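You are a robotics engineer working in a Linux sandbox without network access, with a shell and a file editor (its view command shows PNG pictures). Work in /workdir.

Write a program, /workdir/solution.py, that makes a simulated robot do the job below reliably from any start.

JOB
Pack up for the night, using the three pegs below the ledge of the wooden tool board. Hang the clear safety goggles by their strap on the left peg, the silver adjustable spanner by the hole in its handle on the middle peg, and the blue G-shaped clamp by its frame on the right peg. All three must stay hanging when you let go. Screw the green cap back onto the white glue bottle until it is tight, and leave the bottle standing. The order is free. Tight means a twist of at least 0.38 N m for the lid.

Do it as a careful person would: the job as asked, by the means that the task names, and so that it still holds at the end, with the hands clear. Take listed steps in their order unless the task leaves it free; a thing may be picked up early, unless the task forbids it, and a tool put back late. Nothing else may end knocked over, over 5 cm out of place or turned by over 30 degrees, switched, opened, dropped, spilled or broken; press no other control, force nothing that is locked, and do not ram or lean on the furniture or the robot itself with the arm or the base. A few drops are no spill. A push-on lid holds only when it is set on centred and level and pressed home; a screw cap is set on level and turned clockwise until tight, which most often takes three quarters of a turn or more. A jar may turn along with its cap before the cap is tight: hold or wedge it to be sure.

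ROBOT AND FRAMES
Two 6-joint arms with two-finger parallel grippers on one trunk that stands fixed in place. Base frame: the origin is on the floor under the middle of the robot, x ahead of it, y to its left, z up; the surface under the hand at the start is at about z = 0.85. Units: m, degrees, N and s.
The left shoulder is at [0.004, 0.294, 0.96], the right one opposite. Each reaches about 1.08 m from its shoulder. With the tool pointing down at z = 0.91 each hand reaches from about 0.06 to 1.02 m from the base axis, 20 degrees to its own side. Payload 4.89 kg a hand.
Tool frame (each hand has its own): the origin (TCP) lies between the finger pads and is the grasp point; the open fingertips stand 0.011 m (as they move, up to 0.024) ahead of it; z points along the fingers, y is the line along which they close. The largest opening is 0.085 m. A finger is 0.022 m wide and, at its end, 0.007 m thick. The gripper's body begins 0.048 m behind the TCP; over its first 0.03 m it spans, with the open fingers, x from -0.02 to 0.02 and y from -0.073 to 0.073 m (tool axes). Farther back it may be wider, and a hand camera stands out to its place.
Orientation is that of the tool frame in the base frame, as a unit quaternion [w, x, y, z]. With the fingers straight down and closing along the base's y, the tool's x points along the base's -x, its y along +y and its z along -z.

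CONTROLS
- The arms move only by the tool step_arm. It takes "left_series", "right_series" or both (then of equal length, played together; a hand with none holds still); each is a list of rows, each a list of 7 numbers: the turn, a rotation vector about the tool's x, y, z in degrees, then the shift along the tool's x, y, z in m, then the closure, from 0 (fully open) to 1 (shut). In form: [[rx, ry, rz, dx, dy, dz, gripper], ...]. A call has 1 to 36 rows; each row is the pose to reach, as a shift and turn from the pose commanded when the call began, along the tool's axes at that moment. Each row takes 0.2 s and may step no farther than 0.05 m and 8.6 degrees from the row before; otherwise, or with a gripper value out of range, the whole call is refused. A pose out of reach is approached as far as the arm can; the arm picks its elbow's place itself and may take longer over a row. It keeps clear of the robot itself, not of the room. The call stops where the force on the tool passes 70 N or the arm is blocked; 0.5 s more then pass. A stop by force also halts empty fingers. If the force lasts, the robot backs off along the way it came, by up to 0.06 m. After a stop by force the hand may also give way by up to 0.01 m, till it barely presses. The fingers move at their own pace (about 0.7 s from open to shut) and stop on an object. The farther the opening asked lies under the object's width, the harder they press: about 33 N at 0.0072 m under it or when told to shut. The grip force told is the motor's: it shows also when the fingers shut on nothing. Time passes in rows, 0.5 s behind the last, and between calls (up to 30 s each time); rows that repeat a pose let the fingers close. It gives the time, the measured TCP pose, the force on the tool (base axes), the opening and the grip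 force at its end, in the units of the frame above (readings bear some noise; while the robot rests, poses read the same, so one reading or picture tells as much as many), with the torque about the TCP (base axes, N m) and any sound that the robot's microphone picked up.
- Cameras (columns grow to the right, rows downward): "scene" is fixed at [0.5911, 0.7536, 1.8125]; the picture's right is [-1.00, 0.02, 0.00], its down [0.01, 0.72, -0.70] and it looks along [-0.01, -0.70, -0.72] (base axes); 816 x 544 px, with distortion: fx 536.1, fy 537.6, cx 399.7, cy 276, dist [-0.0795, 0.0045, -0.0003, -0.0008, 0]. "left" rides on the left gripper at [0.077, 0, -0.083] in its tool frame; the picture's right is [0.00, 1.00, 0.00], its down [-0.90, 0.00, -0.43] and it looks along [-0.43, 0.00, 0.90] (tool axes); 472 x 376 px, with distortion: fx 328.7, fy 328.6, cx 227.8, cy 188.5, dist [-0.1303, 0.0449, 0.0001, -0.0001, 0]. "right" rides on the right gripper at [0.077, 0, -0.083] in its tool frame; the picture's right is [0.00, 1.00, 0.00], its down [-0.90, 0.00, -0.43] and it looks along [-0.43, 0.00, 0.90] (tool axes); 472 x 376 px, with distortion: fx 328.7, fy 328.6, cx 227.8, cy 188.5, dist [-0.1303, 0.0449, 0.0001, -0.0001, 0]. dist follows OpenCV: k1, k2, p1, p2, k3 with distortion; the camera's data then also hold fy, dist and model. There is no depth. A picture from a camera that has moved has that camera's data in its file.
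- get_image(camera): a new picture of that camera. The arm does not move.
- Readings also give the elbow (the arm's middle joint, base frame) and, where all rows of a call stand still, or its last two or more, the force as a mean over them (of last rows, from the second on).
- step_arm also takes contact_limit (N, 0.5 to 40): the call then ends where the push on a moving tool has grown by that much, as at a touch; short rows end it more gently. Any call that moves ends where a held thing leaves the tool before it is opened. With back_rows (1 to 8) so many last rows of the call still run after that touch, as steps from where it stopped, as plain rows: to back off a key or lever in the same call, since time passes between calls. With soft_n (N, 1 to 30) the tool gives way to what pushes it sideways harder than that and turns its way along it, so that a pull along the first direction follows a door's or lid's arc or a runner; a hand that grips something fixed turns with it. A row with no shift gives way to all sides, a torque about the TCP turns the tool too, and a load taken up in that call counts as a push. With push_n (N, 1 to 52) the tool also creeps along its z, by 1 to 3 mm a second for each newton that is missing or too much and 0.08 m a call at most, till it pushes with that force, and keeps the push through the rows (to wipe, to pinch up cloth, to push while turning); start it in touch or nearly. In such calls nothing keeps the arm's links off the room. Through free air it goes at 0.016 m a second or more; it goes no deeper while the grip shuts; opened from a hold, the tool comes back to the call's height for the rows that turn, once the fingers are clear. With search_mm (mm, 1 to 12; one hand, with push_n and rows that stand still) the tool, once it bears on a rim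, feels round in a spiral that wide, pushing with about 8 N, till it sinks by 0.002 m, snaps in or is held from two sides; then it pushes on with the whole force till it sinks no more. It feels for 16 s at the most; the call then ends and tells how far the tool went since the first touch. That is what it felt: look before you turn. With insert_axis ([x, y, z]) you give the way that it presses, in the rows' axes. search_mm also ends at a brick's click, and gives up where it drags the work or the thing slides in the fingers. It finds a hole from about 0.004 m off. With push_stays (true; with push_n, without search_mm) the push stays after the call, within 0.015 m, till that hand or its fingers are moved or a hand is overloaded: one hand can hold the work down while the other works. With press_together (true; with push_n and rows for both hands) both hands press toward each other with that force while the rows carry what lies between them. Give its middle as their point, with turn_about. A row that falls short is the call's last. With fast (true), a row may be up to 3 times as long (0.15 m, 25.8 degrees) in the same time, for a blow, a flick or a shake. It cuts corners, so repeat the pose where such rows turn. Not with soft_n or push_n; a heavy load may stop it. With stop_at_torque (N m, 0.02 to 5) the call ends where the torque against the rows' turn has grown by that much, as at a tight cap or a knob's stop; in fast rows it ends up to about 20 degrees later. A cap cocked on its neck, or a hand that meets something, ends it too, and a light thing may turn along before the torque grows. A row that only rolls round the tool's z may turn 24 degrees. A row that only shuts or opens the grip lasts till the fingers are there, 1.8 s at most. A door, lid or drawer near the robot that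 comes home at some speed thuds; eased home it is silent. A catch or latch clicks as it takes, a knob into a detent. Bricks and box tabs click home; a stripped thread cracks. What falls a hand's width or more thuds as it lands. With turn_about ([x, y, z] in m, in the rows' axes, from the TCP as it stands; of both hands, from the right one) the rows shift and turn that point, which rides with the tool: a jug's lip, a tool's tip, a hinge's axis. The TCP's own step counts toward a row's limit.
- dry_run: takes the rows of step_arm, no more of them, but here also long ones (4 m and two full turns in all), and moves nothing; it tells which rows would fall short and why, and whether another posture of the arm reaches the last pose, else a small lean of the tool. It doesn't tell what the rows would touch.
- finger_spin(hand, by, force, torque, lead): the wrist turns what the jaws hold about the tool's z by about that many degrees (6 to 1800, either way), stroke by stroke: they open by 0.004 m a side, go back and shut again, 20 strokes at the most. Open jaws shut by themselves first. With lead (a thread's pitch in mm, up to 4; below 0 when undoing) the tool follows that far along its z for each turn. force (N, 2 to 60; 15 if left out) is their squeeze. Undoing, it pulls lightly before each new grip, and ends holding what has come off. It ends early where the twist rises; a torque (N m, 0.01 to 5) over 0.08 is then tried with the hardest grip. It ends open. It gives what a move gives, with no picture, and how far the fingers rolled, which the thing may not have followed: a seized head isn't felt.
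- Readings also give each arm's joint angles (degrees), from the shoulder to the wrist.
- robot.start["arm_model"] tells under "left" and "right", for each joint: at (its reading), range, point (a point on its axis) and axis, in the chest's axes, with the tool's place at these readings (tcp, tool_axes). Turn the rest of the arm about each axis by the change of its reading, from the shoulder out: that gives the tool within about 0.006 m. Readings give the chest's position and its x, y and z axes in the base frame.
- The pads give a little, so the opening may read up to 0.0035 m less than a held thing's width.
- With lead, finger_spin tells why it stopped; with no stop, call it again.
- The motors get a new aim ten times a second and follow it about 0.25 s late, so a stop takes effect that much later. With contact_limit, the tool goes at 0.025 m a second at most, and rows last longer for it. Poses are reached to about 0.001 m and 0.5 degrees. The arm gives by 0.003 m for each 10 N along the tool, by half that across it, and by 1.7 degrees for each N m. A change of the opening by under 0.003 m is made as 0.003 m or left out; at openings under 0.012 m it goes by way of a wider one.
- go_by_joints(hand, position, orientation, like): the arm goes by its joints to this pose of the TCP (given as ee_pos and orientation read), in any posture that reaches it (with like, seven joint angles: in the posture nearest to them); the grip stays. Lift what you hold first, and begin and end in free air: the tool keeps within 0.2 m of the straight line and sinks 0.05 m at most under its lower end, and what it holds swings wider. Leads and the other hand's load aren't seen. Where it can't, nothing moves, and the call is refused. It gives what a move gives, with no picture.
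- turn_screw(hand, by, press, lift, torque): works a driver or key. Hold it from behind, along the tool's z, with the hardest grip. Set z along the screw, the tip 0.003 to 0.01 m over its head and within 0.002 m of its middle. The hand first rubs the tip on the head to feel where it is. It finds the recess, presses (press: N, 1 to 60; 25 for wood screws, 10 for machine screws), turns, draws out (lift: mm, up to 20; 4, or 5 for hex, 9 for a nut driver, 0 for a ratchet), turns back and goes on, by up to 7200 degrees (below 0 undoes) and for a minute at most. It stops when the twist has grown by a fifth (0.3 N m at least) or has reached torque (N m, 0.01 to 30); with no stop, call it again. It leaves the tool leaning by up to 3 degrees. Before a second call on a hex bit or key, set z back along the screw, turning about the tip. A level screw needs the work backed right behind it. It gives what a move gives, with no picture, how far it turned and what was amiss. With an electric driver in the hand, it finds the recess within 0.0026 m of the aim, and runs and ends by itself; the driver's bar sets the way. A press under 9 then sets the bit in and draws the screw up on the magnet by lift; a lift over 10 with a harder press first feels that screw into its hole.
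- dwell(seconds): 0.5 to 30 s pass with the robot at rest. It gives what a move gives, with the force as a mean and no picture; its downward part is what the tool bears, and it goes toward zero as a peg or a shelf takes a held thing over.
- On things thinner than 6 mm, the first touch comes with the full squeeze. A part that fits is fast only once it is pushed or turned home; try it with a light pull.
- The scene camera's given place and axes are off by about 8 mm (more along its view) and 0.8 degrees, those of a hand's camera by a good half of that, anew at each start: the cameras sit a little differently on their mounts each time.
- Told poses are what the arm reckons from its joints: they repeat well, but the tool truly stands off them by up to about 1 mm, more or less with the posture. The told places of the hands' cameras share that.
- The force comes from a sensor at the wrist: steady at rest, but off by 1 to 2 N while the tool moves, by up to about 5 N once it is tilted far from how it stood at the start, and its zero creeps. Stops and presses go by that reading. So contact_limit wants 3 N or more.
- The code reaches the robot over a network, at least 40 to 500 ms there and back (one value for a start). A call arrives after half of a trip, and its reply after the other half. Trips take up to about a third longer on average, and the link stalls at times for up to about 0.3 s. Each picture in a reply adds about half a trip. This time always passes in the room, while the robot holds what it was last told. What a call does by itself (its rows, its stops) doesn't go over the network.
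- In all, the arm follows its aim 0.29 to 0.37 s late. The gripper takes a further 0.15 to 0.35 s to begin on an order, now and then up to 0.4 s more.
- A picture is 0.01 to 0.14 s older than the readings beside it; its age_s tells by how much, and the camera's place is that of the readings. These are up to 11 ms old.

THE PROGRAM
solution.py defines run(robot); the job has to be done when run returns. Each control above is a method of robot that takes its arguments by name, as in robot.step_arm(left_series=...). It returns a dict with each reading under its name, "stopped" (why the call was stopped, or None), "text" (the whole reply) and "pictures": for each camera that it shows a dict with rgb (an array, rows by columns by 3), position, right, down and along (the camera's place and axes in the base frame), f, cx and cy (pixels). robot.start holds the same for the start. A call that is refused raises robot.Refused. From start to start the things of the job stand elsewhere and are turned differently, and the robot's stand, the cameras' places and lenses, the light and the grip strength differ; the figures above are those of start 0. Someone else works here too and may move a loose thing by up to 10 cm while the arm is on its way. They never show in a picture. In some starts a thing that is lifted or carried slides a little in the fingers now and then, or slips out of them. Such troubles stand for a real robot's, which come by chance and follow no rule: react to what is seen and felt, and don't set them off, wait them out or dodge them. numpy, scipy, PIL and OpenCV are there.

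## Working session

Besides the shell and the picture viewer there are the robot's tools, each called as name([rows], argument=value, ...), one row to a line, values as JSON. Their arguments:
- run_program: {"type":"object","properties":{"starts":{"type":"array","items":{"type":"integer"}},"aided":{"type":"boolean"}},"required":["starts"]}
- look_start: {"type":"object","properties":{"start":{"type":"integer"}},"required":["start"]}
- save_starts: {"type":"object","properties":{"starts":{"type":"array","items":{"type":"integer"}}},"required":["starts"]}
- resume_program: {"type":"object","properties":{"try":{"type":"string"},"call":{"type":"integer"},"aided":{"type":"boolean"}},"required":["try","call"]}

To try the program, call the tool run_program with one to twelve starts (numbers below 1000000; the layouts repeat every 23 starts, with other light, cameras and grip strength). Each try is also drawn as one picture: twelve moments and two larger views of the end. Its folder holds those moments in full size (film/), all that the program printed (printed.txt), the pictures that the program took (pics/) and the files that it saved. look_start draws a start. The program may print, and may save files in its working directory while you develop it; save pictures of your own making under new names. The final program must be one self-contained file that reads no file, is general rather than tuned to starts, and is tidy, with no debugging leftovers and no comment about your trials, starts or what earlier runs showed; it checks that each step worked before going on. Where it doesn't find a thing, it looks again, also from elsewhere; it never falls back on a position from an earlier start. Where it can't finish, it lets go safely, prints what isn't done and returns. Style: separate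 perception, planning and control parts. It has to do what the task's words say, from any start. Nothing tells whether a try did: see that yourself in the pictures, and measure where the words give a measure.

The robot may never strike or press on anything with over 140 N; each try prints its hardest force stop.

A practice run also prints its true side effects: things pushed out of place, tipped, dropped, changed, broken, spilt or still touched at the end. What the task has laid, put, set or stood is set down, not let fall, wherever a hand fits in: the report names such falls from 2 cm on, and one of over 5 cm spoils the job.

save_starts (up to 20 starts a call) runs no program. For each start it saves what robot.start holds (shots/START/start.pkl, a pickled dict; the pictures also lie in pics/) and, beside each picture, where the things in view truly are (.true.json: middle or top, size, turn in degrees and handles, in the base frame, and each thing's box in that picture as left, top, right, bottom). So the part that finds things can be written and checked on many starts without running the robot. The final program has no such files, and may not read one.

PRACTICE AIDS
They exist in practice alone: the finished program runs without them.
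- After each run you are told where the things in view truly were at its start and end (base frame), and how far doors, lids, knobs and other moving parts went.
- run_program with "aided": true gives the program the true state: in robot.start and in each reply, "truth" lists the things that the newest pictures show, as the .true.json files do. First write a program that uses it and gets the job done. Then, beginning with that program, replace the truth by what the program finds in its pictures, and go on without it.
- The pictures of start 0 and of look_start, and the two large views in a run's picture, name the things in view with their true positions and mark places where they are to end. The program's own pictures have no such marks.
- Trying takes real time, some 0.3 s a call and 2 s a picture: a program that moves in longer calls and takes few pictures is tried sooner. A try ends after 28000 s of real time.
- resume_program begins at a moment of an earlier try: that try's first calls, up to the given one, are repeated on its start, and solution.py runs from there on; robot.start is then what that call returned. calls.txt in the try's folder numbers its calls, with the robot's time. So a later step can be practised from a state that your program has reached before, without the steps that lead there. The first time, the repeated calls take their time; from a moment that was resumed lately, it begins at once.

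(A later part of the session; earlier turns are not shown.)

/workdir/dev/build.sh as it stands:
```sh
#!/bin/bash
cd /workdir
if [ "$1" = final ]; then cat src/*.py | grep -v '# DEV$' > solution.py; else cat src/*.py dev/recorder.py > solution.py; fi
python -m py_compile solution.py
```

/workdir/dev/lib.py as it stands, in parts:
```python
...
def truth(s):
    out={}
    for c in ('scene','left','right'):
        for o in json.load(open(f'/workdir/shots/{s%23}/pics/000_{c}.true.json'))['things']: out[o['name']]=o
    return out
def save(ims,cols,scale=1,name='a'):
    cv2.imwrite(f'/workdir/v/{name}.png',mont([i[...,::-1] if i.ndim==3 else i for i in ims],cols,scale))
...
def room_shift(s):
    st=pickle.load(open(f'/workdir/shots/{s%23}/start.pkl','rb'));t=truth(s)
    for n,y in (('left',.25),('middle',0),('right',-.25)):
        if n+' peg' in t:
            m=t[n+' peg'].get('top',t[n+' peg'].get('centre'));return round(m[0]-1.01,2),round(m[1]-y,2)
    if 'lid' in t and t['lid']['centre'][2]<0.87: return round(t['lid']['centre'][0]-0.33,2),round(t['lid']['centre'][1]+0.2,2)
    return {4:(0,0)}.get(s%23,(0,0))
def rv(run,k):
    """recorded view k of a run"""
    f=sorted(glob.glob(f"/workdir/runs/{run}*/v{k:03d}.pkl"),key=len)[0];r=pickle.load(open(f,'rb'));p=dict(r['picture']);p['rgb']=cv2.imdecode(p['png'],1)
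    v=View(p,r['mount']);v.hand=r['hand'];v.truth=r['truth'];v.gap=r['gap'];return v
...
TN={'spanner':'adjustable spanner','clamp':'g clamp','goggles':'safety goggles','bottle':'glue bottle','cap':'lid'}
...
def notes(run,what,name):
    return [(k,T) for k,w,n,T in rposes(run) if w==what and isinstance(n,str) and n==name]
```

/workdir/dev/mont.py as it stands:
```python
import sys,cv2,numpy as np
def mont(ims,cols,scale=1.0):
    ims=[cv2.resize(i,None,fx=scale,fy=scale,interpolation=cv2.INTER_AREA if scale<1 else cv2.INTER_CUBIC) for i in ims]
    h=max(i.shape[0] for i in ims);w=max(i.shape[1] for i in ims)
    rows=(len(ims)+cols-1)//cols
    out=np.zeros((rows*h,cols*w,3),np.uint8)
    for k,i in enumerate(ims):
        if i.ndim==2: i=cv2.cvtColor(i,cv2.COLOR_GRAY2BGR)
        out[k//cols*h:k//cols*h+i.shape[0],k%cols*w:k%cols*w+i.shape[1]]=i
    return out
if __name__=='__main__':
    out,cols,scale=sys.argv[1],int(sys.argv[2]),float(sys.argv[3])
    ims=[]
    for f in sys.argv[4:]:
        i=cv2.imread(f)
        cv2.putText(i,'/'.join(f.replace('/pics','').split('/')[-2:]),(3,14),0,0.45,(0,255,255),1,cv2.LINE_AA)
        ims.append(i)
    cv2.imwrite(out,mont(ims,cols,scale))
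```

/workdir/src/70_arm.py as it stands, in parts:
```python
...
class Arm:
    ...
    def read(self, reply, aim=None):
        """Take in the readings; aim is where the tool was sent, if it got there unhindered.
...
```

```bash
cd /workdir && dev/build.sh && cat dev/plan_test.py | head -70; nproc; python3 - <<'EOF'
exec(open('dev/lib.py').read())
for s in range(23):
    t=truth(s);dx,dy=room_shift(s)
    print(s,(dx,dy),*[f"{n[:2]}({t[TN[n]]['centre'][0]-dx:.2f},{t[TN[n]]['centre'][1]-dy:.2f})" for n in TN if TN[n] in t and t[TN[n]]['centre'][0]<0.8])
EOF
```

```text
exec(open('/workdir/dev/lib.py').read())
st=pickle.load(open('shots/0/start.pkl','rb'));K={h:Kinematics(st,h) for h in HANDS}
for h,sg in zip(HANDS,(1,-1)):
    a,b=survey_poses(sg,0.85);print([None if (q:=K[h].reach(T)) is None else int(q[5]) for T in a+b])
for s in range(23):
    t=truth(s);t0=time.time();dx,dy=room_shift(s)
    room=Room(0.85,[peg_frame([0.971+dx,dy+y,1.2275],X) for y in (0.25,0,-0.25)])
    for n in SHAPES:
        room.things[n]=Sighting(SHAPES[n],pose(p=[0.33+dx,-0.2+dy,0.85]) if n=='cap' else true_pose(t,n))
    out=[]
    for n in ('goggles','spanner','clamp','cap'):
        for h in ({'goggles':['left'],'clamp':['right'],'cap':['right'],'spanner':HANDS}[n]):
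            p=plan_pick(K[h],np.eye(4),room.things[n],room.balls([n]),room)
            if p is None: out.append(f'{n[:2]}{h[0]} None');continue
            txt=f'{n[:2]}{h[0]} {p[0]*1000:.0f}'+('' if np.allclose(p[1],p[2]) else '*')
            if n!='cap':
                g=plan_hang(K[h],room.pegs[HANDLING[n].peg],SHAPES[n],p[2])
                txt+=' X' if g is None else ' r%d,y%d,e%d'%(*np.degrees(rotvec((inverse(room.pegs[HANDLING[n].peg])@g)[:3,:3]))[[2,0]].round(),K[h].reach(g@p[2])[2])
            out.append(txt)
        if n=='goggles':
            try: b,hd=plan_bottle_hold(K['left'],[room.things['bottle'].T[:3,3]],room.balls(['bottle','goggles']),room);out.append(str(K['left'].reach(hd).round().astype(int)))
            except Setback: out.append('nohold')
        del room.things[n]
    print(s,dx,dy,' | '.join(out),'%.0fs'%(time.time()-t0))
2
0 (0.0, 0.05) sp(0.34,-0.06) cl(0.37,-0.44) go(0.34,0.17) bo(0.44,-0.33) ca(0.33,-0.20)
1 (0.0, 0.05) sp(0.43,-0.07) cl(0.42,-0.46) go(0.35,0.23) bo(0.48,-0.26) ca(0.33,-0.20)
2 (0.0, 0.0) sp(0.45,-0.08) cl(0.38,-0.39) go(0.37,0.28) bo(0.34,-0.10)
3 (0.05, 0.05) sp(0.39,-0.02) cl(0.34,-0.36) go(0.34,0.27) bo(0.37,-0.11) ca(0.33,-0.20)
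4 (0, 0) sp(0.43,-0.03) cl(0.39,-0.41) go(0.36,0.24) bo(0.34,-0.06)
5 (0.0, 0.0) sp(0.43,-0.07) cl(0.39,-0.39) go(0.34,0.16) bo(0.48,-0.21)
6 (0.0, 0.0) sp(0.39,-0.08) cl(0.32,-0.34) go(0.32,0.13) bo(0.48,-0.21)
7 (-0.05, 0.0) sp(0.39,-0.01) cl(0.37,-0.35) go(0.34,0.27) bo(0.43,-0.17) ca(0.33,-0.20)
8 (0.0, -0.05) sp(0.45,-0.08) cl(0.41,-0.37) go(0.36,0.24) bo(0.33,-0.12) ca(0.33,-0.20)
9 (0.0, -0.05) sp(0.40,-0.02) cl(0.34,-0.39) go(0.38,0.24) bo(0.48,-0.21)
10 (-0.05, 0.0) sp(0.38,-0.04) cl(0.37,-0.38) go(0.34,0.28) bo(0.48,-0.21)
11 (0.0, 0.0) sp(0.44,-0.01) cl(0.40,-0.35) go(0.31,0.31) bo(0.41,-0.20) ca(0.33,-0.20)
12 (0.0, 0.05) sp(0.44,-0.04) cl(0.35,-0.41) go(0.34,0.24) bo(0.48,-0.26) ca(0.33,-0.20)
13 (0.0, -0.05) sp(0.45,-0.03) cl(0.42,-0.36) go(0.40,0.30) bo(0.34,-0.03) ca(0.33,-0.20)
14 (0.0, 0.05) sp(0.43,-0.07) cl(0.40,-0.46) go(0.35,0.20) bo(0.36,-0.08) ca(0.33,-0.20)
15 (0, 0) sp(0.35,-0.03) cl(0.36,-0.39) go(0.32,0.25) bo(0.43,-0.21)
16 (0.05, -0.05) sp(0.35,-0.07) cl(0.34,-0.38) go(0.32,0.16) bo(0.48,-0.21) ca(0.33,-0.20)
17 (0.05, 0.05) sp(0.41,-0.05) cl(0.42,-0.31) go(0.36,0.27) bo(0.48,-0.10)
18 (0.0, -0.05) sp(0.41,-0.04) cl(0.35,-0.41) go(0.34,0.21) bo(0.43,-0.21) ca(0.33,-0.20)
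19 (0, 0) sp(0.38,0.05) cl(0.36,-0.32) go(0.35,0.32) bo(0.47,-0.11)
20 (0.05, 0.05) sp(0.40,-0.02) cl(0.34,-0.33) go(0.37,0.20) bo(0.45,-0.15)
21 (0.0, 0.0) sp(0.45,-0.01) cl(0.34,-0.35) go(0.41,0.25) bo(0.40,-0.19)
22 (0, 0) sp(0.38,-0.10) cl(0.33,-0.34) go(0.31,0.27) bo(0.26,-0.14)
```

run_program(starts=[864,960,620,553,577,601,625,649,673,697,721,745], aided=true)

```text
start 864: the program ran to its end; ended at 504 s after 237 calls; force stops 0; side effects: none; picture: runs/033_start864/film.png
truly, at the start (base frame, m): g clamp middle [0.421, -0.412, 0.863], turned 122.0 degrees; right peg top [1.01, -0.3, 1.229], turned -90.0 degrees; adjustable spanner middle [0.447, -0.078, 0.858], turned -90.0 degrees; middle peg top [1.01, -0.05, 1.229], turned -90.0 degrees; safety goggles middle [0.4, 0.249, 0.887], turned -20.0 degrees; left peg top [1.01, 0.2, 1.229], turned -90.0 degrees; glue bottle middle [0.337, -0.08, 0.934], turned 56.0 degrees; lid middle [0.33, -0.25, 0.858], turned -90.0 degrees
truly, at the end (base frame, m): g clamp middle [1.01, -0.307, 1.154], turned -87.0 degrees; right peg top [1.01, -0.3, 1.229], turned -90.0 degrees; adjustable spanner middle [1.001, -0.048, 1.132], turned 125.0 degrees; middle peg top [1.01, -0.05, 1.229], turned -90.0 degrees; safety goggles middle [1.001, 0.2, 1.151], turned -103.0 degrees; left peg top [1.01, 0.2, 1.229], turned -90.0 degrees; glue bottle middle [0.337, -0.079, 0.934], turned 55.0 degrees; drill guard middle [0.652, 0.702, 1.189], turned to 0.0 degrees (shut 0.0, open 100.0); drill feed lever middle [0.724, 0.622, 1.376], turned to -0.0 degrees (shut 0.0, open 100.0); left dowel middle [0.62, 0.4, 0.898], slid to 0.0 (shut 0.0, open 0.014); drill quill middle [0.7, 0.7, 1.284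], slid to -0.0 (shut 0.0, open 0.06); drill chuck middle [0.7, 0.7, 1.192], turned to 0.0 degrees (shut 0.0, open 360.0); right dowel middle [0.62, 0.26, 0.898], slid to 0.0 (shut 0.0, open 0.014); dowelled rail middle [0.62, 0.33, 0.87], turned -90.0 degrees; oak rail middle [0.57, -0.5, 0.865], turned -97.0 degrees; lid middle [0.337, -0.079, 1.014], turned 11.0 degrees
truly, parts that move: right dowel slides from 0 (shut) to 14 (open) mm: 0 at the start, 0 to 0 on the way, 0 at the end; left dowel slides from 0 (shut) to 14 (open) mm: 0 at the start, 0 to 0 on the way, 0 at the end; drill guard turns from 0 (shut) to 100 (open) degrees: 0 at the start, 0 to 0 on the way, 0 at the end; drill feed lever turns from 0 (shut) to 100 (open) degrees: -0 at the start, -0 to -0 on the way, -0 at the end; drill chuck turns from 0 (shut) to 360 (open) degrees: 0 at the start, 0 to 0 on the way, 0 at the end; drill quill slides from 0 (shut) to 60 (open) mm: -0 at the start, -0 to -0 on the way, -0 at the end; middle bench drawer slides from 0 (shut) to 360 (open) mm: 0 at the start, 0 to 0 on the way, 0 at the end
Setback: the spanner slipped out of the fingers.
Done.

start 960: the program ran to its end; ended at 403 s after 202 calls; force stops 0; side effects: none; picture: runs/033_start960/film.png
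truly, at the start (base frame, m): g clamp middle [0.468, -0.26, 0.863], turned 87.0 degrees; adjustable spanner middle [0.455, 0.0, 0.858], turned -90.0 degrees; safety goggles middle [0.412, 0.319, 0.887], turned 53.0 degrees; glue bottle middle [0.531, -0.052, 0.934], turned -175.0 degrees; lid middle [0.38, -0.15, 0.858], turned -90.0 degrees
truly, at the end (base frame, m): g clamp middle [1.056, -0.206, 1.154], turned -106.0 degrees; adjustable spanner middle [1.049, 0.052, 1.132], turned 141.0 degrees; middle peg top [1.06, 0.05, 1.229], turned -90.0 degrees; safety goggles middle [1.053, 0.301, 1.151], turned -102.0 degrees; glue bottle middle [0.53, -0.052, 0.934], turned -176.0 degrees; right dowel middle [0.67, 0.36, 0.898], slid to 0.0 (shut 0.0, open 0.014); oak rail middle [0.62, -0.4, 0.865], turned -97.0 degrees; lid middle [0.53, -0.052, 1.014], turned 107.0 degrees; dowelled rail middle [0.67, 0.43, 0.87], turned -90.0 degrees; ash offcut middle [0.365, 0.59, 0.862], turned -60.0 degrees; walnut offcut middle [0.43, 0.62, 0.862], turned -90.0 degrees; drill stop button middle [0.684, 0.784, 1.325], slid to -0.0 (shut 0.0, open 0.004); glue brush middle [0.72, -0.38, 0.857], turned -90.0 degrees; wood shaving middle [0.59, -0.6, 0.852], turned -128.0 degrees
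truly, parts that move: right dowel slides from 0 (shut) to 14 (open) mm: 0 at the start, 0 to 0 on the way, 0 at the end; left dowel slides from 0 (shut) to 14 (open) mm: 0 at the start, 0 to 0 on the way, 0 at the end; drill stop button slides from 0 (shut) to 4 (open) mm: -0 at the start, -0 to -0 on the way, -0 at the end; drill feed lever turns from 0 (shut) to 100 (open) degrees: -0 at the start, -0 to -0 on the way, -0 at the end; drill quill slides from 0 (shut) to 60 (open) mm: -0 at the start, -0 to -0 on the way, -0 at the end; drill chuck turns from 0 (shut) to 360 (open) degrees: 0 at the start, 0 to 0 on the way, 0 at the end; drill guard turns from 0 (shut) to 100 (open) degrees: 0 at the start, 0 to 0 on the way, 0 at the end
Done.

start 620: the program ran to its end; ended at 423 s after 216 calls; force stops 0; side effects: none; picture: runs/033_start620/film.png
truly, at the start (base frame, m): g clamp middle [0.327, -0.345, 0.863], turned 7.0 degrees; right peg top [0.96, -0.3, 1.229], turned -90.0 degrees; adjustable spanner middle [0.378, -0.095, 0.858], turned -89.0 degrees; middle peg top [0.96, -0.05, 1.229], turned -90.0 degrees; safety goggles middle [0.31, 0.266, 0.887], turned 57.0 degrees; left peg top [0.96, 0.2, 1.229], turned -90.0 degrees; glue bottle middle [0.258, -0.137, 0.934], turned -68.0 degrees; lid middle [0.28, -0.25, 0.858], turned -90.0 degrees
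truly, at the end (base frame, m): g clamp middle [0.954, -0.306, 1.154], turned -104.0 degrees; right peg top [0.96, -0.3, 1.229], turned -90.0 degrees; adjustable spanner middle [0.949, -0.05, 1.132], turned -165.0 degrees; middle peg top [0.96, -0.05, 1.229], turned -90.0 degrees; safety goggles middle [0.951, 0.199, 1.151], turned -101.0 degrees; left peg top [0.96, 0.2, 1.229], turned -90.0 degrees; glue bottle middle [0.258, -0.137, 0.934], turned -69.0 degrees; drill stop button middle [0.585, 0.684, 1.325], slid to -0.0 (shut 0.0, open 0.004); drill feed lever middle [0.674, 0.622, 1.376], turned to -0.0 degrees (shut 0.0, open 100.0); drill guard middle [0.602, 0.702, 1.189], turned to 0.0 degrees (shut 0.0, open 100.0); drill quill middle [0.65, 0.7, 1.284], slid to -0.0 (shut 0.0, open 0.06); drill chuck middle [0.65, 0.7, 1.192], turned to 0.0 degrees (shut 0.0, open 360.0); left dowel middle [0.57, 0.4, 0.898], slid to 0.0 (shut 0.0, open 0.014); right dowel middle [0.57, 0.26, 0.898], slid to 0.0 (shut 0.0, open 0.014); dowelled rail middle [0.57, 0.33, 0.87], turned -90.0 degrees; oak rail middle [0.52, -0.5, 0.865], turned -97.0 degrees
truly, parts that move: right dowel slides from 0 (shut) to 14 (open) mm: 0 at the start, 0 to 0 on the way, 0 at the end; drill feed lever turns from 0 (shut) to 100 (open) degrees: -0 at the start, -0 to -0 on the way, -0 at the end; left dowel slides from 0 (shut) to 14 (open) mm: 0 at the start, 0 to 0 on the way, 0 at the end; drill stop button slides from 0 (shut) to 4 (open) mm: -0 at the start, -0 to -0 on the way, -0 at the end; drill guard turns from 0 (shut) to 100 (open) degrees: 0 at the start, 0 to 0 on the way, 0 at the end; drill chuck turns from 0 (shut) to 360 (open) degrees: 0 at the start, 0 to 0 on the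 way, 0 at the end; drill quill slides from 0 (shut) to 60 (open) mm: -0 at the start, -0 to -0 on the way, -0 at the end; left bench drawer slides from 0 (shut) to 360 (open) mm: 0 at the start, 0 to 0 on the way, 0 at the end
Done.

start 553: the program ran to its end; ended at 479 s after 215 calls; force stops 0; side effects: none; picture: runs/033_start553/film.png
truly, at the start (base frame, m): g clamp middle [0.417, -0.41, 0.863], turned 171.0 degrees; right peg top [1.01, -0.2, 1.229], turned -90.0 degrees; adjustable spanner middle [0.43, -0.02, 0.858], turned -90.0 degrees; middle peg top [1.01, 0.05, 1.229], turned -90.0 degrees; safety goggles middle [0.351, 0.278, 0.887], turned 47.0 degrees; left peg top [1.01, 0.3, 1.229], turned -90.0 degrees; glue bottle middle [0.476, -0.211, 0.934], turned -93.0 degrees; lid middle [0.33, -0.15, 0.858], turned -90.0 degrees
truly, at the end (base frame, m): g clamp middle [1.008, -0.207, 1.154], turned -97.0 degrees; right peg top [1.01, -0.2, 1.229], turned -90.0 degrees; adjustable spanner middle [0.999, 0.051, 1.132], turned 155.0 degrees; middle peg top [1.01, 0.05, 1.229], turned -90.0 degrees; safety goggles middle [1.0, 0.299, 1.151], turned -98.0 degrees; left peg top [1.01, 0.3, 1.229], turned -90.0 degrees; glue bottle middle [0.477, -0.211, 0.934], turned -93.0 degrees; lid middle [0.477, -0.211, 1.014], turned -43.0 degrees; right dowel middle [0.62, 0.36, 0.898], slid to 0.0 (shut 0.0, open 0.014); left dowel middle [0.62, 0.5, 0.898], slid to 0.0 (shut 0.0, open 0.014); oak rail middle [0.57, -0.4, 0.865], turned -97.0 degrees; dowelled rail middle [0.62, 0.43, 0.87], turned -90.0 degrees; glue brush middle [0.67, -0.38, 0.857], turned -90.0 degrees; drill stop button middle [0.635, 0.784, 1.325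], slid to -0.0 (shut 0.0, open 0.004); drill feed lever middle [0.724, 0.722, 1.376], turned to -0.0 degrees (shut 0.0, open 100.0); wood shaving middle [0.54, -0.6, 0.852], turned -128.0 degrees
truly, parts that move: right dowel slides from 0 (shut) to 14 (open) mm: 0 at the start, 0 to 0 on the way, 0 at the end; left dowel slides from 0 (shut) to 14 (open) mm: 0 at the start, 0 to 0 on the way, 0 at the end; drill feed lever turns from 0 (shut) to 100 (open) degrees: -0 at the start, -0 to -0 on the way, -0 at the end; drill stop button slides from 0 (shut) to 4 (open) mm: -0 at the start, -0 to -0 on the way, -0 at the end; drill guard turns from 0 (shut) to 100 (open) degrees: 0 at the start, 0 to 0 on the way, 0 at the end; middle bench drawer slides from 0 (shut) to 360 (open) mm: 0 at the start, 0 to 0 on the way, 0 at the end
Done.

start 577: the program ran to its end; ended at 540 s after 266 calls; force stops 0; side effects: none; picture: runs/033_start577/film.png
truly, at the start (base frame, m): g clamp middle [0.383, -0.392, 0.863], turned 100.0 degrees; right peg top [1.01, -0.25, 1.229], turned -90.0 degrees; adjustable spanner middle [0.454, -0.076, 0.858], turned 83.0 degrees; middle peg top [1.01, 0.0, 1.229], turned -90.0 degrees; safety goggles middle [0.371, 0.279, 0.887], turned 102.0 degrees; left peg top [1.01, 0.25, 1.229], turned -90.0 degrees; glue bottle middle [0.342, -0.097, 0.934], turned 62.0 degrees
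truly, at the end (base frame, m): g clamp middle [1.004, -0.256, 1.154], turned -97.0 degrees; right peg top [1.01, -0.25, 1.229], turned -90.0 degrees; adjustable spanner middle [0.999, 0.002, 1.132], turned 136.0 degrees; middle peg top [1.01, 0.0, 1.229], turned -90.0 degrees; safety goggles middle [0.995, 0.25, 1.151], turned -94.0 degrees; left peg top [1.01, 0.25, 1.229], turned -90.0 degrees; glue bottle middle [0.325, -0.087, 0.934], turned 62.0 degrees; oak rail middle [0.57, -0.45, 0.865], turned -97.0 degrees; drill feed lever middle [0.724, 0.672, 1.376], turned to -0.0 degrees (shut 0.0, open 100.0); dowelled rail middle [0.62, 0.38, 0.87], turned -90.0 degrees; drill guard middle [0.652, 0.752, 1.189], turned to 0.0 degrees (shut 0.0, open 100.0); lid middle [0.325, -0.087, 1.014], turned 169.0 degrees; drill quill middle [0.7, 0.75, 1.284], slid to -0.0 (shut 0.0, open 0.06); drill chuck middle [0.7, 0.75, 1.192], turned to 0.0 degrees (shut 0.0, open 360.0); glue brush middle [0.67, -0.43, 0.857], turned -90.0 degrees; walnut board middle [0.6, -0.19, 0.861], turned -82.0 degrees
truly, parts that move: right dowel slides from 0 (shut) to 14 (open) mm: 0 at the start, 0 to 0 on the way, 0 at the end; left dowel slides from 0 (shut) to 14 (open) mm: 0 at the start, 0 to 0 on the way, 0 at the end; drill feed lever turns from 0 (shut) to 100 (open) degrees: -0 at the start, -0 to -0 on the way, -0 at the end; drill guard turns from 0 (shut) to 100 (open) degrees: 0 at the start, 0 to 0 on the way, 0 at the end; drill chuck turns from 0 (shut) to 360 (open) degrees: 0 at the start, 0 to 0 on the way, 0 at the end; drill quill slides from 0 (shut) to 60 (open) mm: -0 at the start, -0 to -0 on the way, -0 at the end; middle bench drawer slides from 0 (shut) to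 360 (open) mm: 0 at the start, 0 to 0 on the way, 0 at the end
Setback: the spanner's hole did not go onto the peg.
Done.

start 601: the program ran to its end; ended at 537 s after 238 calls; force stops 0; side effects: none; picture: runs/033_start601/film.png
truly, at the start (base frame, m): g clamp middle [0.385, -0.311, 0.863], turned 135.0 degrees; adjustable spanner middle [0.436, 0.027, 0.858], turned -3.0 degrees; safety goggles middle [0.392, 0.319, 0.887], turned 81.0 degrees; glue bottle middle [0.416, -0.063, 0.934], turned 151.0 degrees; lid middle [0.38, -0.15, 0.858], turned -90.0 degrees
truly, at the end (base frame, m): g clamp middle [1.055, -0.206, 1.154], turned -101.0 degrees; adjustable spanner middle [1.047, 0.051, 1.132], turned -177.0 degrees; middle peg top [1.06, 0.05, 1.229], turned -90.0 degrees; safety goggles middle [1.051, 0.3, 1.151], turned -102.0 degrees; glue bottle middle [0.498, -0.108, 0.934], turned 150.0 degrees; lid middle [0.498, -0.108, 1.014], turned -124.0 degrees; right dowel middle [0.67, 0.36, 0.898], slid to 0.0 (shut 0.0, open 0.014); oak rail middle [0.62, -0.4, 0.865], turned -97.0 degrees; left dowel middle [0.67, 0.5, 0.898], slid to 0.0 (shut 0.0, open 0.014); dowelled rail middle [0.67, 0.43, 0.87], turned -90.0 degrees; ash offcut middle [0.365, 0.59, 0.862], turned -60.0 degrees; walnut offcut middle [0.43, 0.62, 0.862], turned -90.0 degrees; drill stop button middle [0.685, 0.784, 1.325], slid to -0.0 (shut 0.0, open 0.004); glue brush middle [0.72, -0.38, 0.857], turned -90.0 degrees; wood shaving middle [0.59, -0.6, 0.852], turned -128.0 degrees
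truly, parts that move: right dowel slides from 0 (shut) to 14 (open) mm: 0 at the start, 0 to 0 on the way, 0 at the end; left dowel slides from 0 (shut) to 14 (open) mm: 0 at the start, 0 to 0 on the way, 0 at the end; drill stop button slides from 0 (shut) to 4 (open) mm: -0 at the start, -0 to -0 on the way, -0 at the end; drill feed lever turns from 0 (shut) to 100 (open) degrees: -0 at the start, -0 to -0 on the way, -0 at the end; drill guard turns from 0 (shut) to 100 (open) degrees: 0 at the start, 0 to 0 on the way, 0 at the end; drill chuck turns from 0 (shut) to 360 (open) degrees: 0 at the start, 0 to 0 on the way, 0 at the end; right bench drawer slides from 0 (shut) to 360 (open) mm: 0 at the start, 0 to 0 on the way, 0 at the end; middle bench drawer slides from 0 (shut) to 360 (open) mm: 0 at the start, 0 to 0 on the way, 0 at the end
Done.

start 625: the program ran to its end; ended at 531 s after 227 calls; force stops 0; side effects: none; picture: runs/033_start625/film.png
truly, at the start (base frame, m): g clamp middle [0.388, -0.41, 0.863], turned 119.0 degrees; right peg top [1.01, -0.25, 1.229], turned -90.0 degrees; adjustable spanner middle [0.431, -0.034, 0.858], turned -80.0 degrees; middle peg top [1.01, 0.0, 1.229], turned -90.0 degrees; safety goggles middle [0.357, 0.239, 0.887], turned -100.0 degrees; left peg top [1.01, 0.25, 1.229], turned -90.0 degrees; glue bottle middle [0.339, -0.055, 0.934], turned -93.0 degrees
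truly, at the end (base frame, m): g clamp middle [1.006, -0.256, 1.154], turned -100.0 degrees; right peg top [1.01, -0.25, 1.229], turned -90.0 degrees; adjustable spanner middle [0.998, 0.0, 1.132], turned -168.0 degrees; middle peg top [1.01, 0.0, 1.229], turned -90.0 degrees; safety goggles middle [0.999, 0.252, 1.152], turned -83.0 degrees; left peg top [1.01, 0.25, 1.229], turned -90.0 degrees; left dowel middle [0.62, 0.45, 0.898], slid to 0.0 (shut 0.0, open 0.014); right dowel middle [0.62, 0.31, 0.898], slid to 0.0 (shut 0.0, open 0.014); oak rail middle [0.57, -0.45, 0.865], turned -97.0 degrees; drill feed lever middle [0.724, 0.672, 1.376], turned to -0.0 degrees (shut 0.0, open 100.0); dowelled rail middle [0.62, 0.38, 0.87], turned -90.0 degrees; glue brush middle [0.67, -0.43, 0.857], turned -90.0 degrees; ash offcut middle [0.315, 0.54, 0.862], turned -60.0 degrees; walnut board middle [0.6, -0.19, 0.861], turned -82.0 degrees
truly, parts that move: right dowel slides from 0 (shut) to 14 (open) mm: 0 at the start, 0 to 0 on the way, 0 at the end; left dowel slides from 0 (shut) to 14 (open) mm: 0 at the start, 0 to 0 on the way, 0 at the end; drill feed lever turns from 0 (shut) to 100 (open) degrees: -0 at the start, -0 to -0 on the way, -0 at the end; middle bench drawer slides from 0 (shut) to 360 (open) mm: 0 at the start, 0 to 0 on the way, 0 at the end
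Done.

start 649: the program ran to its end; ended at 401 s after 211 calls; force stops 0; side effects: none; picture: runs/033_start649/film.png
truly, at the start (base frame, m): g clamp middle [0.39, -0.39, 0.863], turned 123.0 degrees; right peg top [1.01, -0.25, 1.229], turned -90.0 degrees; adjustable spanner middle [0.43, -0.07, 0.858], turned -90.0 degrees; middle peg top [1.01, 0.0, 1.229], turned -90.0 degrees; safety goggles middle [0.344, 0.163, 0.887], turned 83.0 degrees; left peg top [1.01, 0.25, 1.229], turned -90.0 degrees; glue bottle middle [0.48, -0.21, 0.934], turned -90.0 degrees; lid middle [0.33, -0.2, 0.858], turned -90.0 degrees
truly, at the end (base frame, m): g clamp middle [1.007, -0.256, 1.154], turned -98.0 degrees; right peg top [1.01, -0.25, 1.229], turned -90.0 degrees; adjustable spanner middle [0.999, 0.002, 1.132], turned 124.0 degrees; middle peg top [1.01, 0.0, 1.229], turned -90.0 degrees; safety goggles middle [1.003, 0.25, 1.151], turned -94.0 degrees; left peg top [1.01, 0.25, 1.229], turned -90.0 degrees; glue bottle middle [0.48, -0.211, 0.934], turned -90.0 degrees; lid middle [0.48, -0.211, 1.014], turned -27.0 degrees; left dowel middle [0.62, 0.45, 0.898], slid to 0.0 (shut 0.0, open 0.014); right dowel middle [0.62, 0.31, 0.898], slid to 0.0 (shut 0.0, open 0.014); oak rail middle [0.57, -0.45, 0.865], turned -97.0 degrees; dowelled rail middle [0.62, 0.38, 0.87], turned -90.0 degrees; glue brush middle [0.67, -0.43, 0.857], turned -90.0 degrees; walnut board middle [0.6, -0.19, 0.861], turned -82.0 degrees
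truly, parts that move: right dowel slides from 0 (shut) to 14 (open) mm: 0 at the start, 0 to 0 on the way, 0 at the end; left dowel slides from 0 (shut) to 14 (open) mm: 0 at the start, 0 to 0 on the way, 0 at the end; middle bench drawer slides from 0 (shut) to 360 (open) mm: 0 at the start, 0 to 0 on the way, 0 at the end
Done.

start 673: the program ran to its end; ended at 395 s after 209 calls; force stops 0; side effects: none; picture: runs/033_start673/film.png
truly, at the start (base frame, m): g clamp middle [0.321, -0.343, 0.863], turned 48.0 degrees; right peg top [1.01, -0.25, 1.229], turned -90.0 degrees; adjustable spanner middle [0.393, -0.079, 0.858], turned 167.0 degrees; middle peg top [1.01, 0.0, 1.229], turned -90.0 degrees; safety goggles middle [0.322, 0.129, 0.887], turned 178.0 degrees; left peg top [1.01, 0.25, 1.229], turned -90.0 degrees; glue bottle middle [0.48, -0.21, 0.934], turned -90.0 degrees; lid middle [0.33, -0.2, 0.858], turned -90.0 degrees
truly, at the end (base frame, m): g clamp middle [1.009, -0.255, 1.154], turned -99.0 degrees; right peg top [1.01, -0.25, 1.229], turned -90.0 degrees; adjustable spanner middle [0.992, 0.002, 1.132], turned 149.0 degrees; middle peg top [1.01, 0.0, 1.229], turned -90.0 degrees; safety goggles middle [1.0, 0.252, 1.152], turned -105.0 degrees; left peg top [1.01, 0.25, 1.229], turned -90.0 degrees; glue bottle middle [0.48, -0.21, 0.934], turned -90.0 degrees; lid middle [0.48, -0.21, 1.014], turned -27.0 degrees; oak rail middle [0.57, -0.45, 0.865], turned -97.0 degrees; drill feed lever middle [0.724, 0.672, 1.376], turned to -0.0 degrees (shut 0.0, open 100.0); dowelled rail middle [0.62, 0.38, 0.87], turned -90.0 degrees; drill guard middle [0.652, 0.752, 1.189], turned to 0.0 degrees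 (shut 0.0, open 100.0); drill quill middle [0.7, 0.75, 1.284], slid to -0.0 (shut 0.0, open 0.06); drill chuck middle [0.7, 0.75, 1.192], turned to 0.0 degrees (shut 0.0, open 360.0); glue brush middle [0.67, -0.43, 0.857], turned -90.0 degrees; walnut offcut middle [0.38, 0.57, 0.862], turned -90.0 degrees
truly, parts that move: right dowel slides from 0 (shut) to 14 (open) mm: 0 at the start, 0 to 0 on the way, 0 at the end; left dowel slides from 0 (shut) to 14 (open) mm: 0 at the start, 0 to 0 on the way, 0 at the end; drill feed lever turns from 0 (shut) to 100 (open) degrees: -0 at the start, -0 to -0 on the way, -0 at the end; drill guard turns from 0 (shut) to 100 (open) degrees: 0 at the start, 0 to 0 on the way, 0 at the end; drill chuck turns from 0 (shut) to 360 (open) degrees: 0 at the start, 0 to 0 on the way, 0 at the end; drill quill slides from 0 (shut) to 60 (open) mm: -0 at the start, -0 to -0 on the way, -0 at the end; middle bench drawer slides from 0 (shut) to 360 (open) mm: 0 at the start, 0 to 0 on the way, 0 at the end
Done.

start 697: the program ran to its end; ended at 476 s after 248 calls; force stops 0; side effects: none; picture: runs/033_start697/film.png
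truly, at the start (base frame, m): g clamp middle [0.316, -0.347, 0.863], turned 122.0 degrees; right peg top [0.96, -0.25, 1.229], turned -90.0 degrees; adjustable spanner middle [0.341, -0.01, 0.858], turned 34.0 degrees; middle peg top [0.96, 0.0, 1.229], turned -90.0 degrees; safety goggles middle [0.291, 0.269, 0.887], turned 165.0 degrees; left peg top [0.96, 0.25, 1.229], turned -90.0 degrees; glue bottle middle [0.376, -0.17, 0.934], turned -52.0 degrees
truly, at the end (base frame, m): adjustable spanner middle [0.95, 0.0, 1.132], turned -146.0 degrees; middle peg top [0.96, 0.0, 1.229], turned -90.0 degrees; safety goggles middle [0.935, 0.249, 1.153], turned -91.0 degrees; left peg top [0.96, 0.25, 1.229], turned -90.0 degrees; glue bottle middle [0.397, -0.171, 0.934], turned -52.0 degrees; left dowel middle [0.57, 0.45, 0.898], slid to 0.0 (shut 0.0, open 0.014); drill feed lever middle [0.674, 0.672, 1.376], turned to -0.0 degrees (shut 0.0, open 100.0); right dowel middle [0.57, 0.31, 0.898], slid to 0.0 (shut 0.0, open 0.014); drill stop button middle [0.585, 0.734, 1.325], slid to -0.0 (shut 0.0, open 0.004); oak rail middle [0.52, -0.45, 0.865], turned -97.0 degrees; drill guard middle [0.602, 0.752, 1.189], turned to 0.0 degrees (shut 0.0, open 100.0); dowelled rail middle [0.57, 0.38, 0.87], turned -90.0 degrees; drill start button middle [0.585, 0.766, 1.325], slid to -0.0 (shut 0.0, open 0.004); drill quill middle [0.65, 0.75, 1.284], slid to -0.0 (shut 0.0, open 0.06); drill chuck middle [0.65, 0.75, 1.192], turned to 0.0 degrees (shut 0.0, open 360.0); glue brush middle [0.62, -0.43, 0.857], turned -90.0 degrees
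truly, parts that move: right dowel slides from 0 (shut) to 14 (open) mm: 0 at the start, 0 to 0 on the way, 0 at the end; left dowel slides from 0 (shut) to 14 (open) mm: 0 at the start, 0 to 0 on the way, 0 at the end; drill feed lever turns from 0 (shut) to 100 (open) degrees: -0 at the start, -0 to -0 on the way, -0 at the end; drill stop button slides from 0 (shut) to 4 (open) mm: -0 at the start, -0 to -0 on the way, -0 at the end; drill guard turns from 0 (shut) to 100 (open) degrees: 0 at the start, 0 to 0 on the way, 0 at the end; drill chuck turns from 0 (shut) to 360 (open) degrees: 0 at the start, 0 to 0 on the way, 0 at the end; drill start button slides from 0 (shut) to 4 (open) mm: -0 at the start, -0 to -0 on the way, -0 at the end; drill quill slides from 0 (shut) to 60 (open) mm: -0 at the start, -0 to -0 on the way, -0 at the end
Setback: the spanner slipped out of the fingers.
Done.

start 721: the program ran to its end; ended at 521 s after 219 calls; force stops 0; side effects: none; picture: runs/033_start721/film.png
truly, at the start (base frame, m): g clamp middle [0.408, -0.422, 0.863], turned 91.0 degrees; adjustable spanner middle [0.447, -0.134, 0.858], turned -112.0 degrees; safety goggles middle [0.364, 0.188, 0.887], turned 5.0 degrees; glue bottle middle [0.325, -0.168, 0.934], turned -176.0 degrees
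truly, at the end (base frame, m): g clamp middle [1.005, -0.306, 1.154], turned -99.0 degrees; adjustable spanner middle [0.998, -0.05, 1.132], turned -152.0 degrees; safety goggles middle [1.002, 0.2, 1.151], turned -101.0 degrees; left peg top [1.01, 0.2, 1.229], turned -90.0 degrees; glue bottle middle [0.349, -0.128, 0.934], turned -180.0 degrees; drill guard middle [0.652, 0.702, 1.189], turned to 0.0 degrees (shut 0.0, open 100.0); drill feed lever middle [0.724, 0.622, 1.376], turned to -0.0 degrees (shut 0.0, open 100.0); lid middle [0.349, -0.128, 1.014], turned 162.0 degrees; drill chuck middle [0.7, 0.7, 1.192], turned to 0.0 degrees (shut 0.0, open 360.0); drill quill middle [0.7, 0.7, 1.284], slid to -0.0 (shut 0.0, open 0.06); right dowel middle [0.62, 0.26, 0.898], slid to 0.0 (shut 0.0, open 0.014); dowelled rail middle [0.62, 0.33, 0.87], turned -90.0 degrees; oak rail middle [0.57, -0.5, 0.865], turned -97.0 degrees; walnut offcut middle [0.38, 0.52, 0.862], turned -90.0 degrees; walnut block middle [0.48, 0.58, 0.867], turned -96.0 degrees; ash offcut middle [0.315, 0.49, 0.862], turned -60.0 degrees
truly, parts that move: right dowel slides from 0 (shut) to 14 (open) mm: 0 at the start, 0 to 0 on the way, 0 at the end; left dowel slides from 0 (shut) to 14 (open) mm: 0 at the start, 0 to 0 on the way, 0 at the end; drill feed lever turns from 0 (shut) to 100 (open) degrees: -0 at the start, -0 to -0 on the way, -0 at the end; drill guard turns from 0 (shut) to 100 (open) degrees: 0 at the start, 0 to 0 on the way, 0 at the end; drill chuck turns from 0 (shut) to 360 (open) degrees: 0 at the start, 0 to 0 on the way, 0 at the end; drill quill slides from 0 (shut) to 60 (open) mm: -0 at the start, -0 to -0 on the way, -0 at the end; middle bench drawer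 slides from 0 (shut) to 360 (open) mm: 0 at the start, 0 to 0 on the way, 0 at the end
Done.

start 745: the program ran to its end; ended at 454 s after 202 calls; force stops 0; side effects: none; picture: runs/033_start745/film.png
truly, at the start (base frame, m): g clamp middle [0.345, -0.437, 0.863], turned -86.0 degrees; right peg top [1.01, -0.3, 1.229], turned -90.0 degrees; adjustable spanner middle [0.396, -0.067, 0.858], turned -143.0 degrees; middle peg top [1.01, -0.05, 1.229], turned -90.0 degrees; safety goggles middle [0.38, 0.195, 0.887], turned -26.0 degrees; left peg top [1.01, 0.2, 1.229], turned -90.0 degrees; glue bottle middle [0.48, -0.26, 0.934], turned -90.0 degrees; lid middle [0.33, -0.25, 0.858], turned -90.0 degrees
truly, at the end (base frame, m): g clamp middle [1.006, -0.306, 1.154], turned -98.0 degrees; right peg top [1.01, -0.3, 1.229], turned -90.0 degrees; adjustable spanner middle [1.003, -0.048, 1.131], turned 161.0 degrees; middle peg top [1.01, -0.05, 1.229], turned -90.0 degrees; safety goggles middle [1.004, 0.2, 1.151], turned -96.0 degrees; left peg top [1.01, 0.2, 1.229], turned -90.0 degrees; glue bottle middle [0.48, -0.26, 0.934], turned -90.0 degrees; lid middle [0.48, -0.26, 1.014], turned -33.0 degrees; left dowel middle [0.62, 0.4, 0.898], slid to 0.0 (shut 0.0, open 0.014); right dowel middle [0.62, 0.26, 0.898], slid to 0.0 (shut 0.0, open 0.014); oak rail middle [0.57, -0.5, 0.865], turned -97.0 degrees; dowelled rail middle [0.62, 0.33, 0.87], turned -90.0 degrees; walnut offcut middle [0.38, 0.52, 0.862], turned -90.0 degrees; walnut board middle [0.6, -0.24, 0.861], turned -82.0 degrees; ash offcut middle [0.315, 0.49, 0.862], turned -60.0 degrees; glue brush middle [0.67, -0.48, 0.857], turned -90.0 degrees
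truly, parts that move: right dowel slides from 0 (shut) to 14 (open) mm: 0 at the start, 0 to 0 on the way, 0 at the end; left dowel slides from 0 (shut) to 14 (open) mm: 0 at the start, 0 to 0 on the way, 0 at the end
Done.
```

```bash
cd /workdir && python3 dev/summ.py 033 | sed 's/\[v2. inh go[^]]*\] //g; s/low([^)]*) //g' | cut -c1-420; grep -h "aside\|glue bottle" runs/033_start601/log.txt | cut -c1-120 | head -20
```

```text
start553 go5.2 H1.00/-33 | [v28 still sp 0.18] sp21.2 went4/0.0 went30/0.0 H0.85/-40 | cl21.6 H0.97/-38 | ca29.2 bo59.2 seat-10 turn254 tw3:0.57
start577 go4.3 H1.00/-27 | bo58.8 aside20 sp21.6 went3/9.0 [v39 inh sp 1.00 5,-0,-0 r6,-0] <<c129 v39 the spanner's hole did not go onto the peg>> sp21.6 [v44 inh sp 1.00 3,-0,0 r-2,0] went4/0.0 went30/0.0 H0.91/-37 | cl21.6 H0.97/-37 | [v61 still ca 0.64] ca29.5 bo59.6 seat-15 srch(-1,-0,-15) turn254 tw3:0.55
start601 go4.5 H1.00/-38 | bo58.2 aside45 sp21.8 went4/0.0 went30/0.0 H0.92/-39 | cl21.8 H0.97/-37 | bo58.9 aside70 ca29.1 bo58.9 seat-10 turn254 tw3:0.57
start620 [v20 still go 0.32] go5.3 H1.00/-37 | sp21.6 went4/0.0 went30/0.0 H0.93/-41 | cl21.6 H0.96/-38 | ca29.2 bo58.8 seat-10 turn254 tw3:0.59
start625 [v20 still go 0.67] go5.7 H1.00/-27 | bo58.1 aside30 sp21.6 went4/0.0 went30/0.0 H0.86/-38 | cl21.6 H0.97/-37 | ca29.2 bo59.7 seat-10 turn252 tw3:0.55
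start649 [v20 still go 0.46] go4.6 H1.00/-35 | sp21.7 went4/0.0 went30/0.0 H0.86/-37 | cl21.7 H0.97/-38 | ca29.6 bo58.5 seat-10 turn253 tw3:0.55
start673 go5.3 H1.00/-46 | sp21.6 [v30 inh sp 1.00 3,0,0 r-7,0] [v32 inh sp 1.00 11,-0,-0 r-1,0] went4/0.0 gz gz gz went22/0.0 H0.76/-21 | cl21.6 H0.97/-36 | ca29.6 bo58.5 seat-9 turn253 tw3:0.57
start697 go4.4 H1.00/-16 | sp21.6 <<c87 v29 the spanner slipped out of the fingers>> sp21.6 [v37 inh sp 1.00 3,-0,-0 r-9,0] went4/0.0 went29/0.0 H0.87/-40 | cl21.6 [v49 inh cl 0.87 0,0,-2 r6,-1] H0.95/-37 | bo59.6 aside20 ca29.2 bo59.6 seat-9 turn252 tw3:0.55
start721 go5.1 H1.00/-37 | sp21.8 went4/0.0 went30/0.0 H0.86/-34 | cl21.8 H0.96/-37 | bo59.2 aside45 ca29.6 bo59.2 seat-10 turn252 tw6:0.71
start745 go4.8 H1.00/-35 | sp21.6 went4/0.0 went30/0.0 H0.81/-33 | cl21.6 H0.97/-40 | ca29.6 bo59.6 seat-10 turn254 tw3:0.55
start864 go5.0 H1.00/-41 | sp21.2 <<c91 v29 the spanner slipped out of the fingers>> sp21.2 [v37 inh sp 1.00 2,-1,0 r-6,-0] went4/0.0 went30/0.0 H0.83/-32 | cl21.6 [v48 inh cl 0.93 -1,-0,0 r3,-1] H0.99/-40 | ca29.2 bo59.0 seat-10 turn253 tw3:0.58
start960 go5.1 H1.00/-41 | sp21.3 went4/0.0 went30/0.0 H0.84/-35 | cl21.6 H0.96/-35 | ca29.1 bo57.6 seat-9 turn253 tw3:0.58
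c0 t0 v0    truth glue bottle [416. -63. 934. 151.   0.]
c86 t216 v29 aside [ 0.0105 -0.0434  0.    ]
c87 t220 v29    truth glue bottle [ 427. -106.  940.  151.    0.]
c88 t223 v29    truth glue bottle [ 427. -107.  934.  151.    0.]
c174 t400 v50 aside [ 0.07 -0.    0.  ]
c175 t406 v50    truth glue bottle [ 498. -108.  940.  151.    0.]
c176 t409 v50    truth glue bottle [ 497. -107.  934.  151.    0.]
```

```bash
cd /workdir && grep -h "twist\|turned\|eased" runs/033_start721/log.txt | cut -c1-120; grep -h "goggles" runs/033_start697/log.txt | tail -14 | cut -c1-150; for d in runs/03[123]_*; do grep "truth safety" $d/log.txt | tail -1 | sed 's/.*\[//; s/\]//' | awk -v p=$(grep -m1 pegs $d/log.txt | sed 's/.*pegs \[(\[ *//; s/,.*//') '{printf "(%.0f %.0f %.0f) ", $1-p*1000, $3, $5}'; done; python3 -c "
exec(open('dev/lib.py').read())
R=[('033_start697',),('033_start864',),('033_start577',),('033_start673',)]
ims=[]
for (r,) in R:
    k=notes(r,'hanging','goggles')[0][0];ims+=[rv(r,k-1).rgb,rv(r,k).rgb]
save(ims,4,0.8)"
```

```text
c197 t476 v55 turned 160.2000 False [ 0.     -0.0002 -0.0016]
c198 t479 v55 turned 252.3000 True [ 0.     -0.0001 -0.0027]
c202 t486 v55 twist 0.3900
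c203 t488 v55 twist 0.4700
c204 t489 v55 twist 0.5200
c205 t490 v55 twist 0.5200
c206 t492 v55 twist 0.5000
c207 t493 v55 twist 0.7100
c208 t495 v55 eased 0.4300
c55 t127 v21    truth safety goggles [ 738.  276. 1161.  -95.   97.]
c57 t128 v22 inhand goggles 1.0000 [ 0.0063 -0.0028  0.0047] [-0.0882 -3.001  -0.2888] 0.0044 @[0.7658 0.2732 1.2328] -175.2
c57 t128 v22 hang goggles left [-0. -7. -0.] [ -0.5915  41.8986  71.795  203.7883  91.5445 127.5618]
c58 t130 v22    truth safety goggles [ 743.  270. 1170.  -93.   95.]
c60 t130 v23 inhand goggles 1.0000 [ 0.0012 -0.0003  0.0012] [-0.005  -1.3086 -0.0088] 0.0044 @[0.7707 0.2714 1.239 ] 175.9
c61 t133 v23    truth safety goggles [ 862.  249. 1182.  -93.   94.]
c62 t133 v24 inhand goggles 0.9333 [ 0.0011 -0.0003  0.0009] [-0.0201 -0.6065  0.0033] 0.0040 @[0.8896 0.2504 1.2497] 178.8
c63 t134 v24    truth safety goggles [ 873.  247. 1183.  -92.   94.]
c64 t140 v24    truth safety goggles [ 927.  248. 1178.  -92.   94.]
c65 t142 v24    truth safety goggles [ 927.  248. 1165.  -92.   94.]
c66 t146 v24    truth safety goggles [ 927.  247. 1154.  -92.   94.]
c66 t146 v24 lowered goggles [-0.0032  0.0002 -0.0339]
c67 t147 v24    truth safety goggles [ 933.  250. 1153.  -92.   98.]
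c73 t155 v25 hanging goggles 1.0000 [ 0.0018 -0.0029 -0.0157] @[0.9377 0.2466 1.2268] -178.9
(33 1150 98) (17 1152 98) (28 1151 98) (28 1151 95) (32 1151 96) (30 1151 95) (17 1152 98) (29 1151 96) (31 1151 97) (30 1151 98) (29 1151 96) (14 1153 98) (27 1151 96) (31 1151 97) (31 1150 99) (32 1151 99) (23 1152 98) (26 1152 100) (27 1151 99) (29 1151 99) (31 1151 97) (32 1151 95) (29 1152 96) (32 1150 97) (29 1151 99) (22 1151 100) (28 1151 96) (28 1151 96) (28 1152 100) (30 1151 99) (27 1152 96) (11 1153 98) (29 1151 96) (31 1151 97) (31 1151 95) (32 1151 94) 
```

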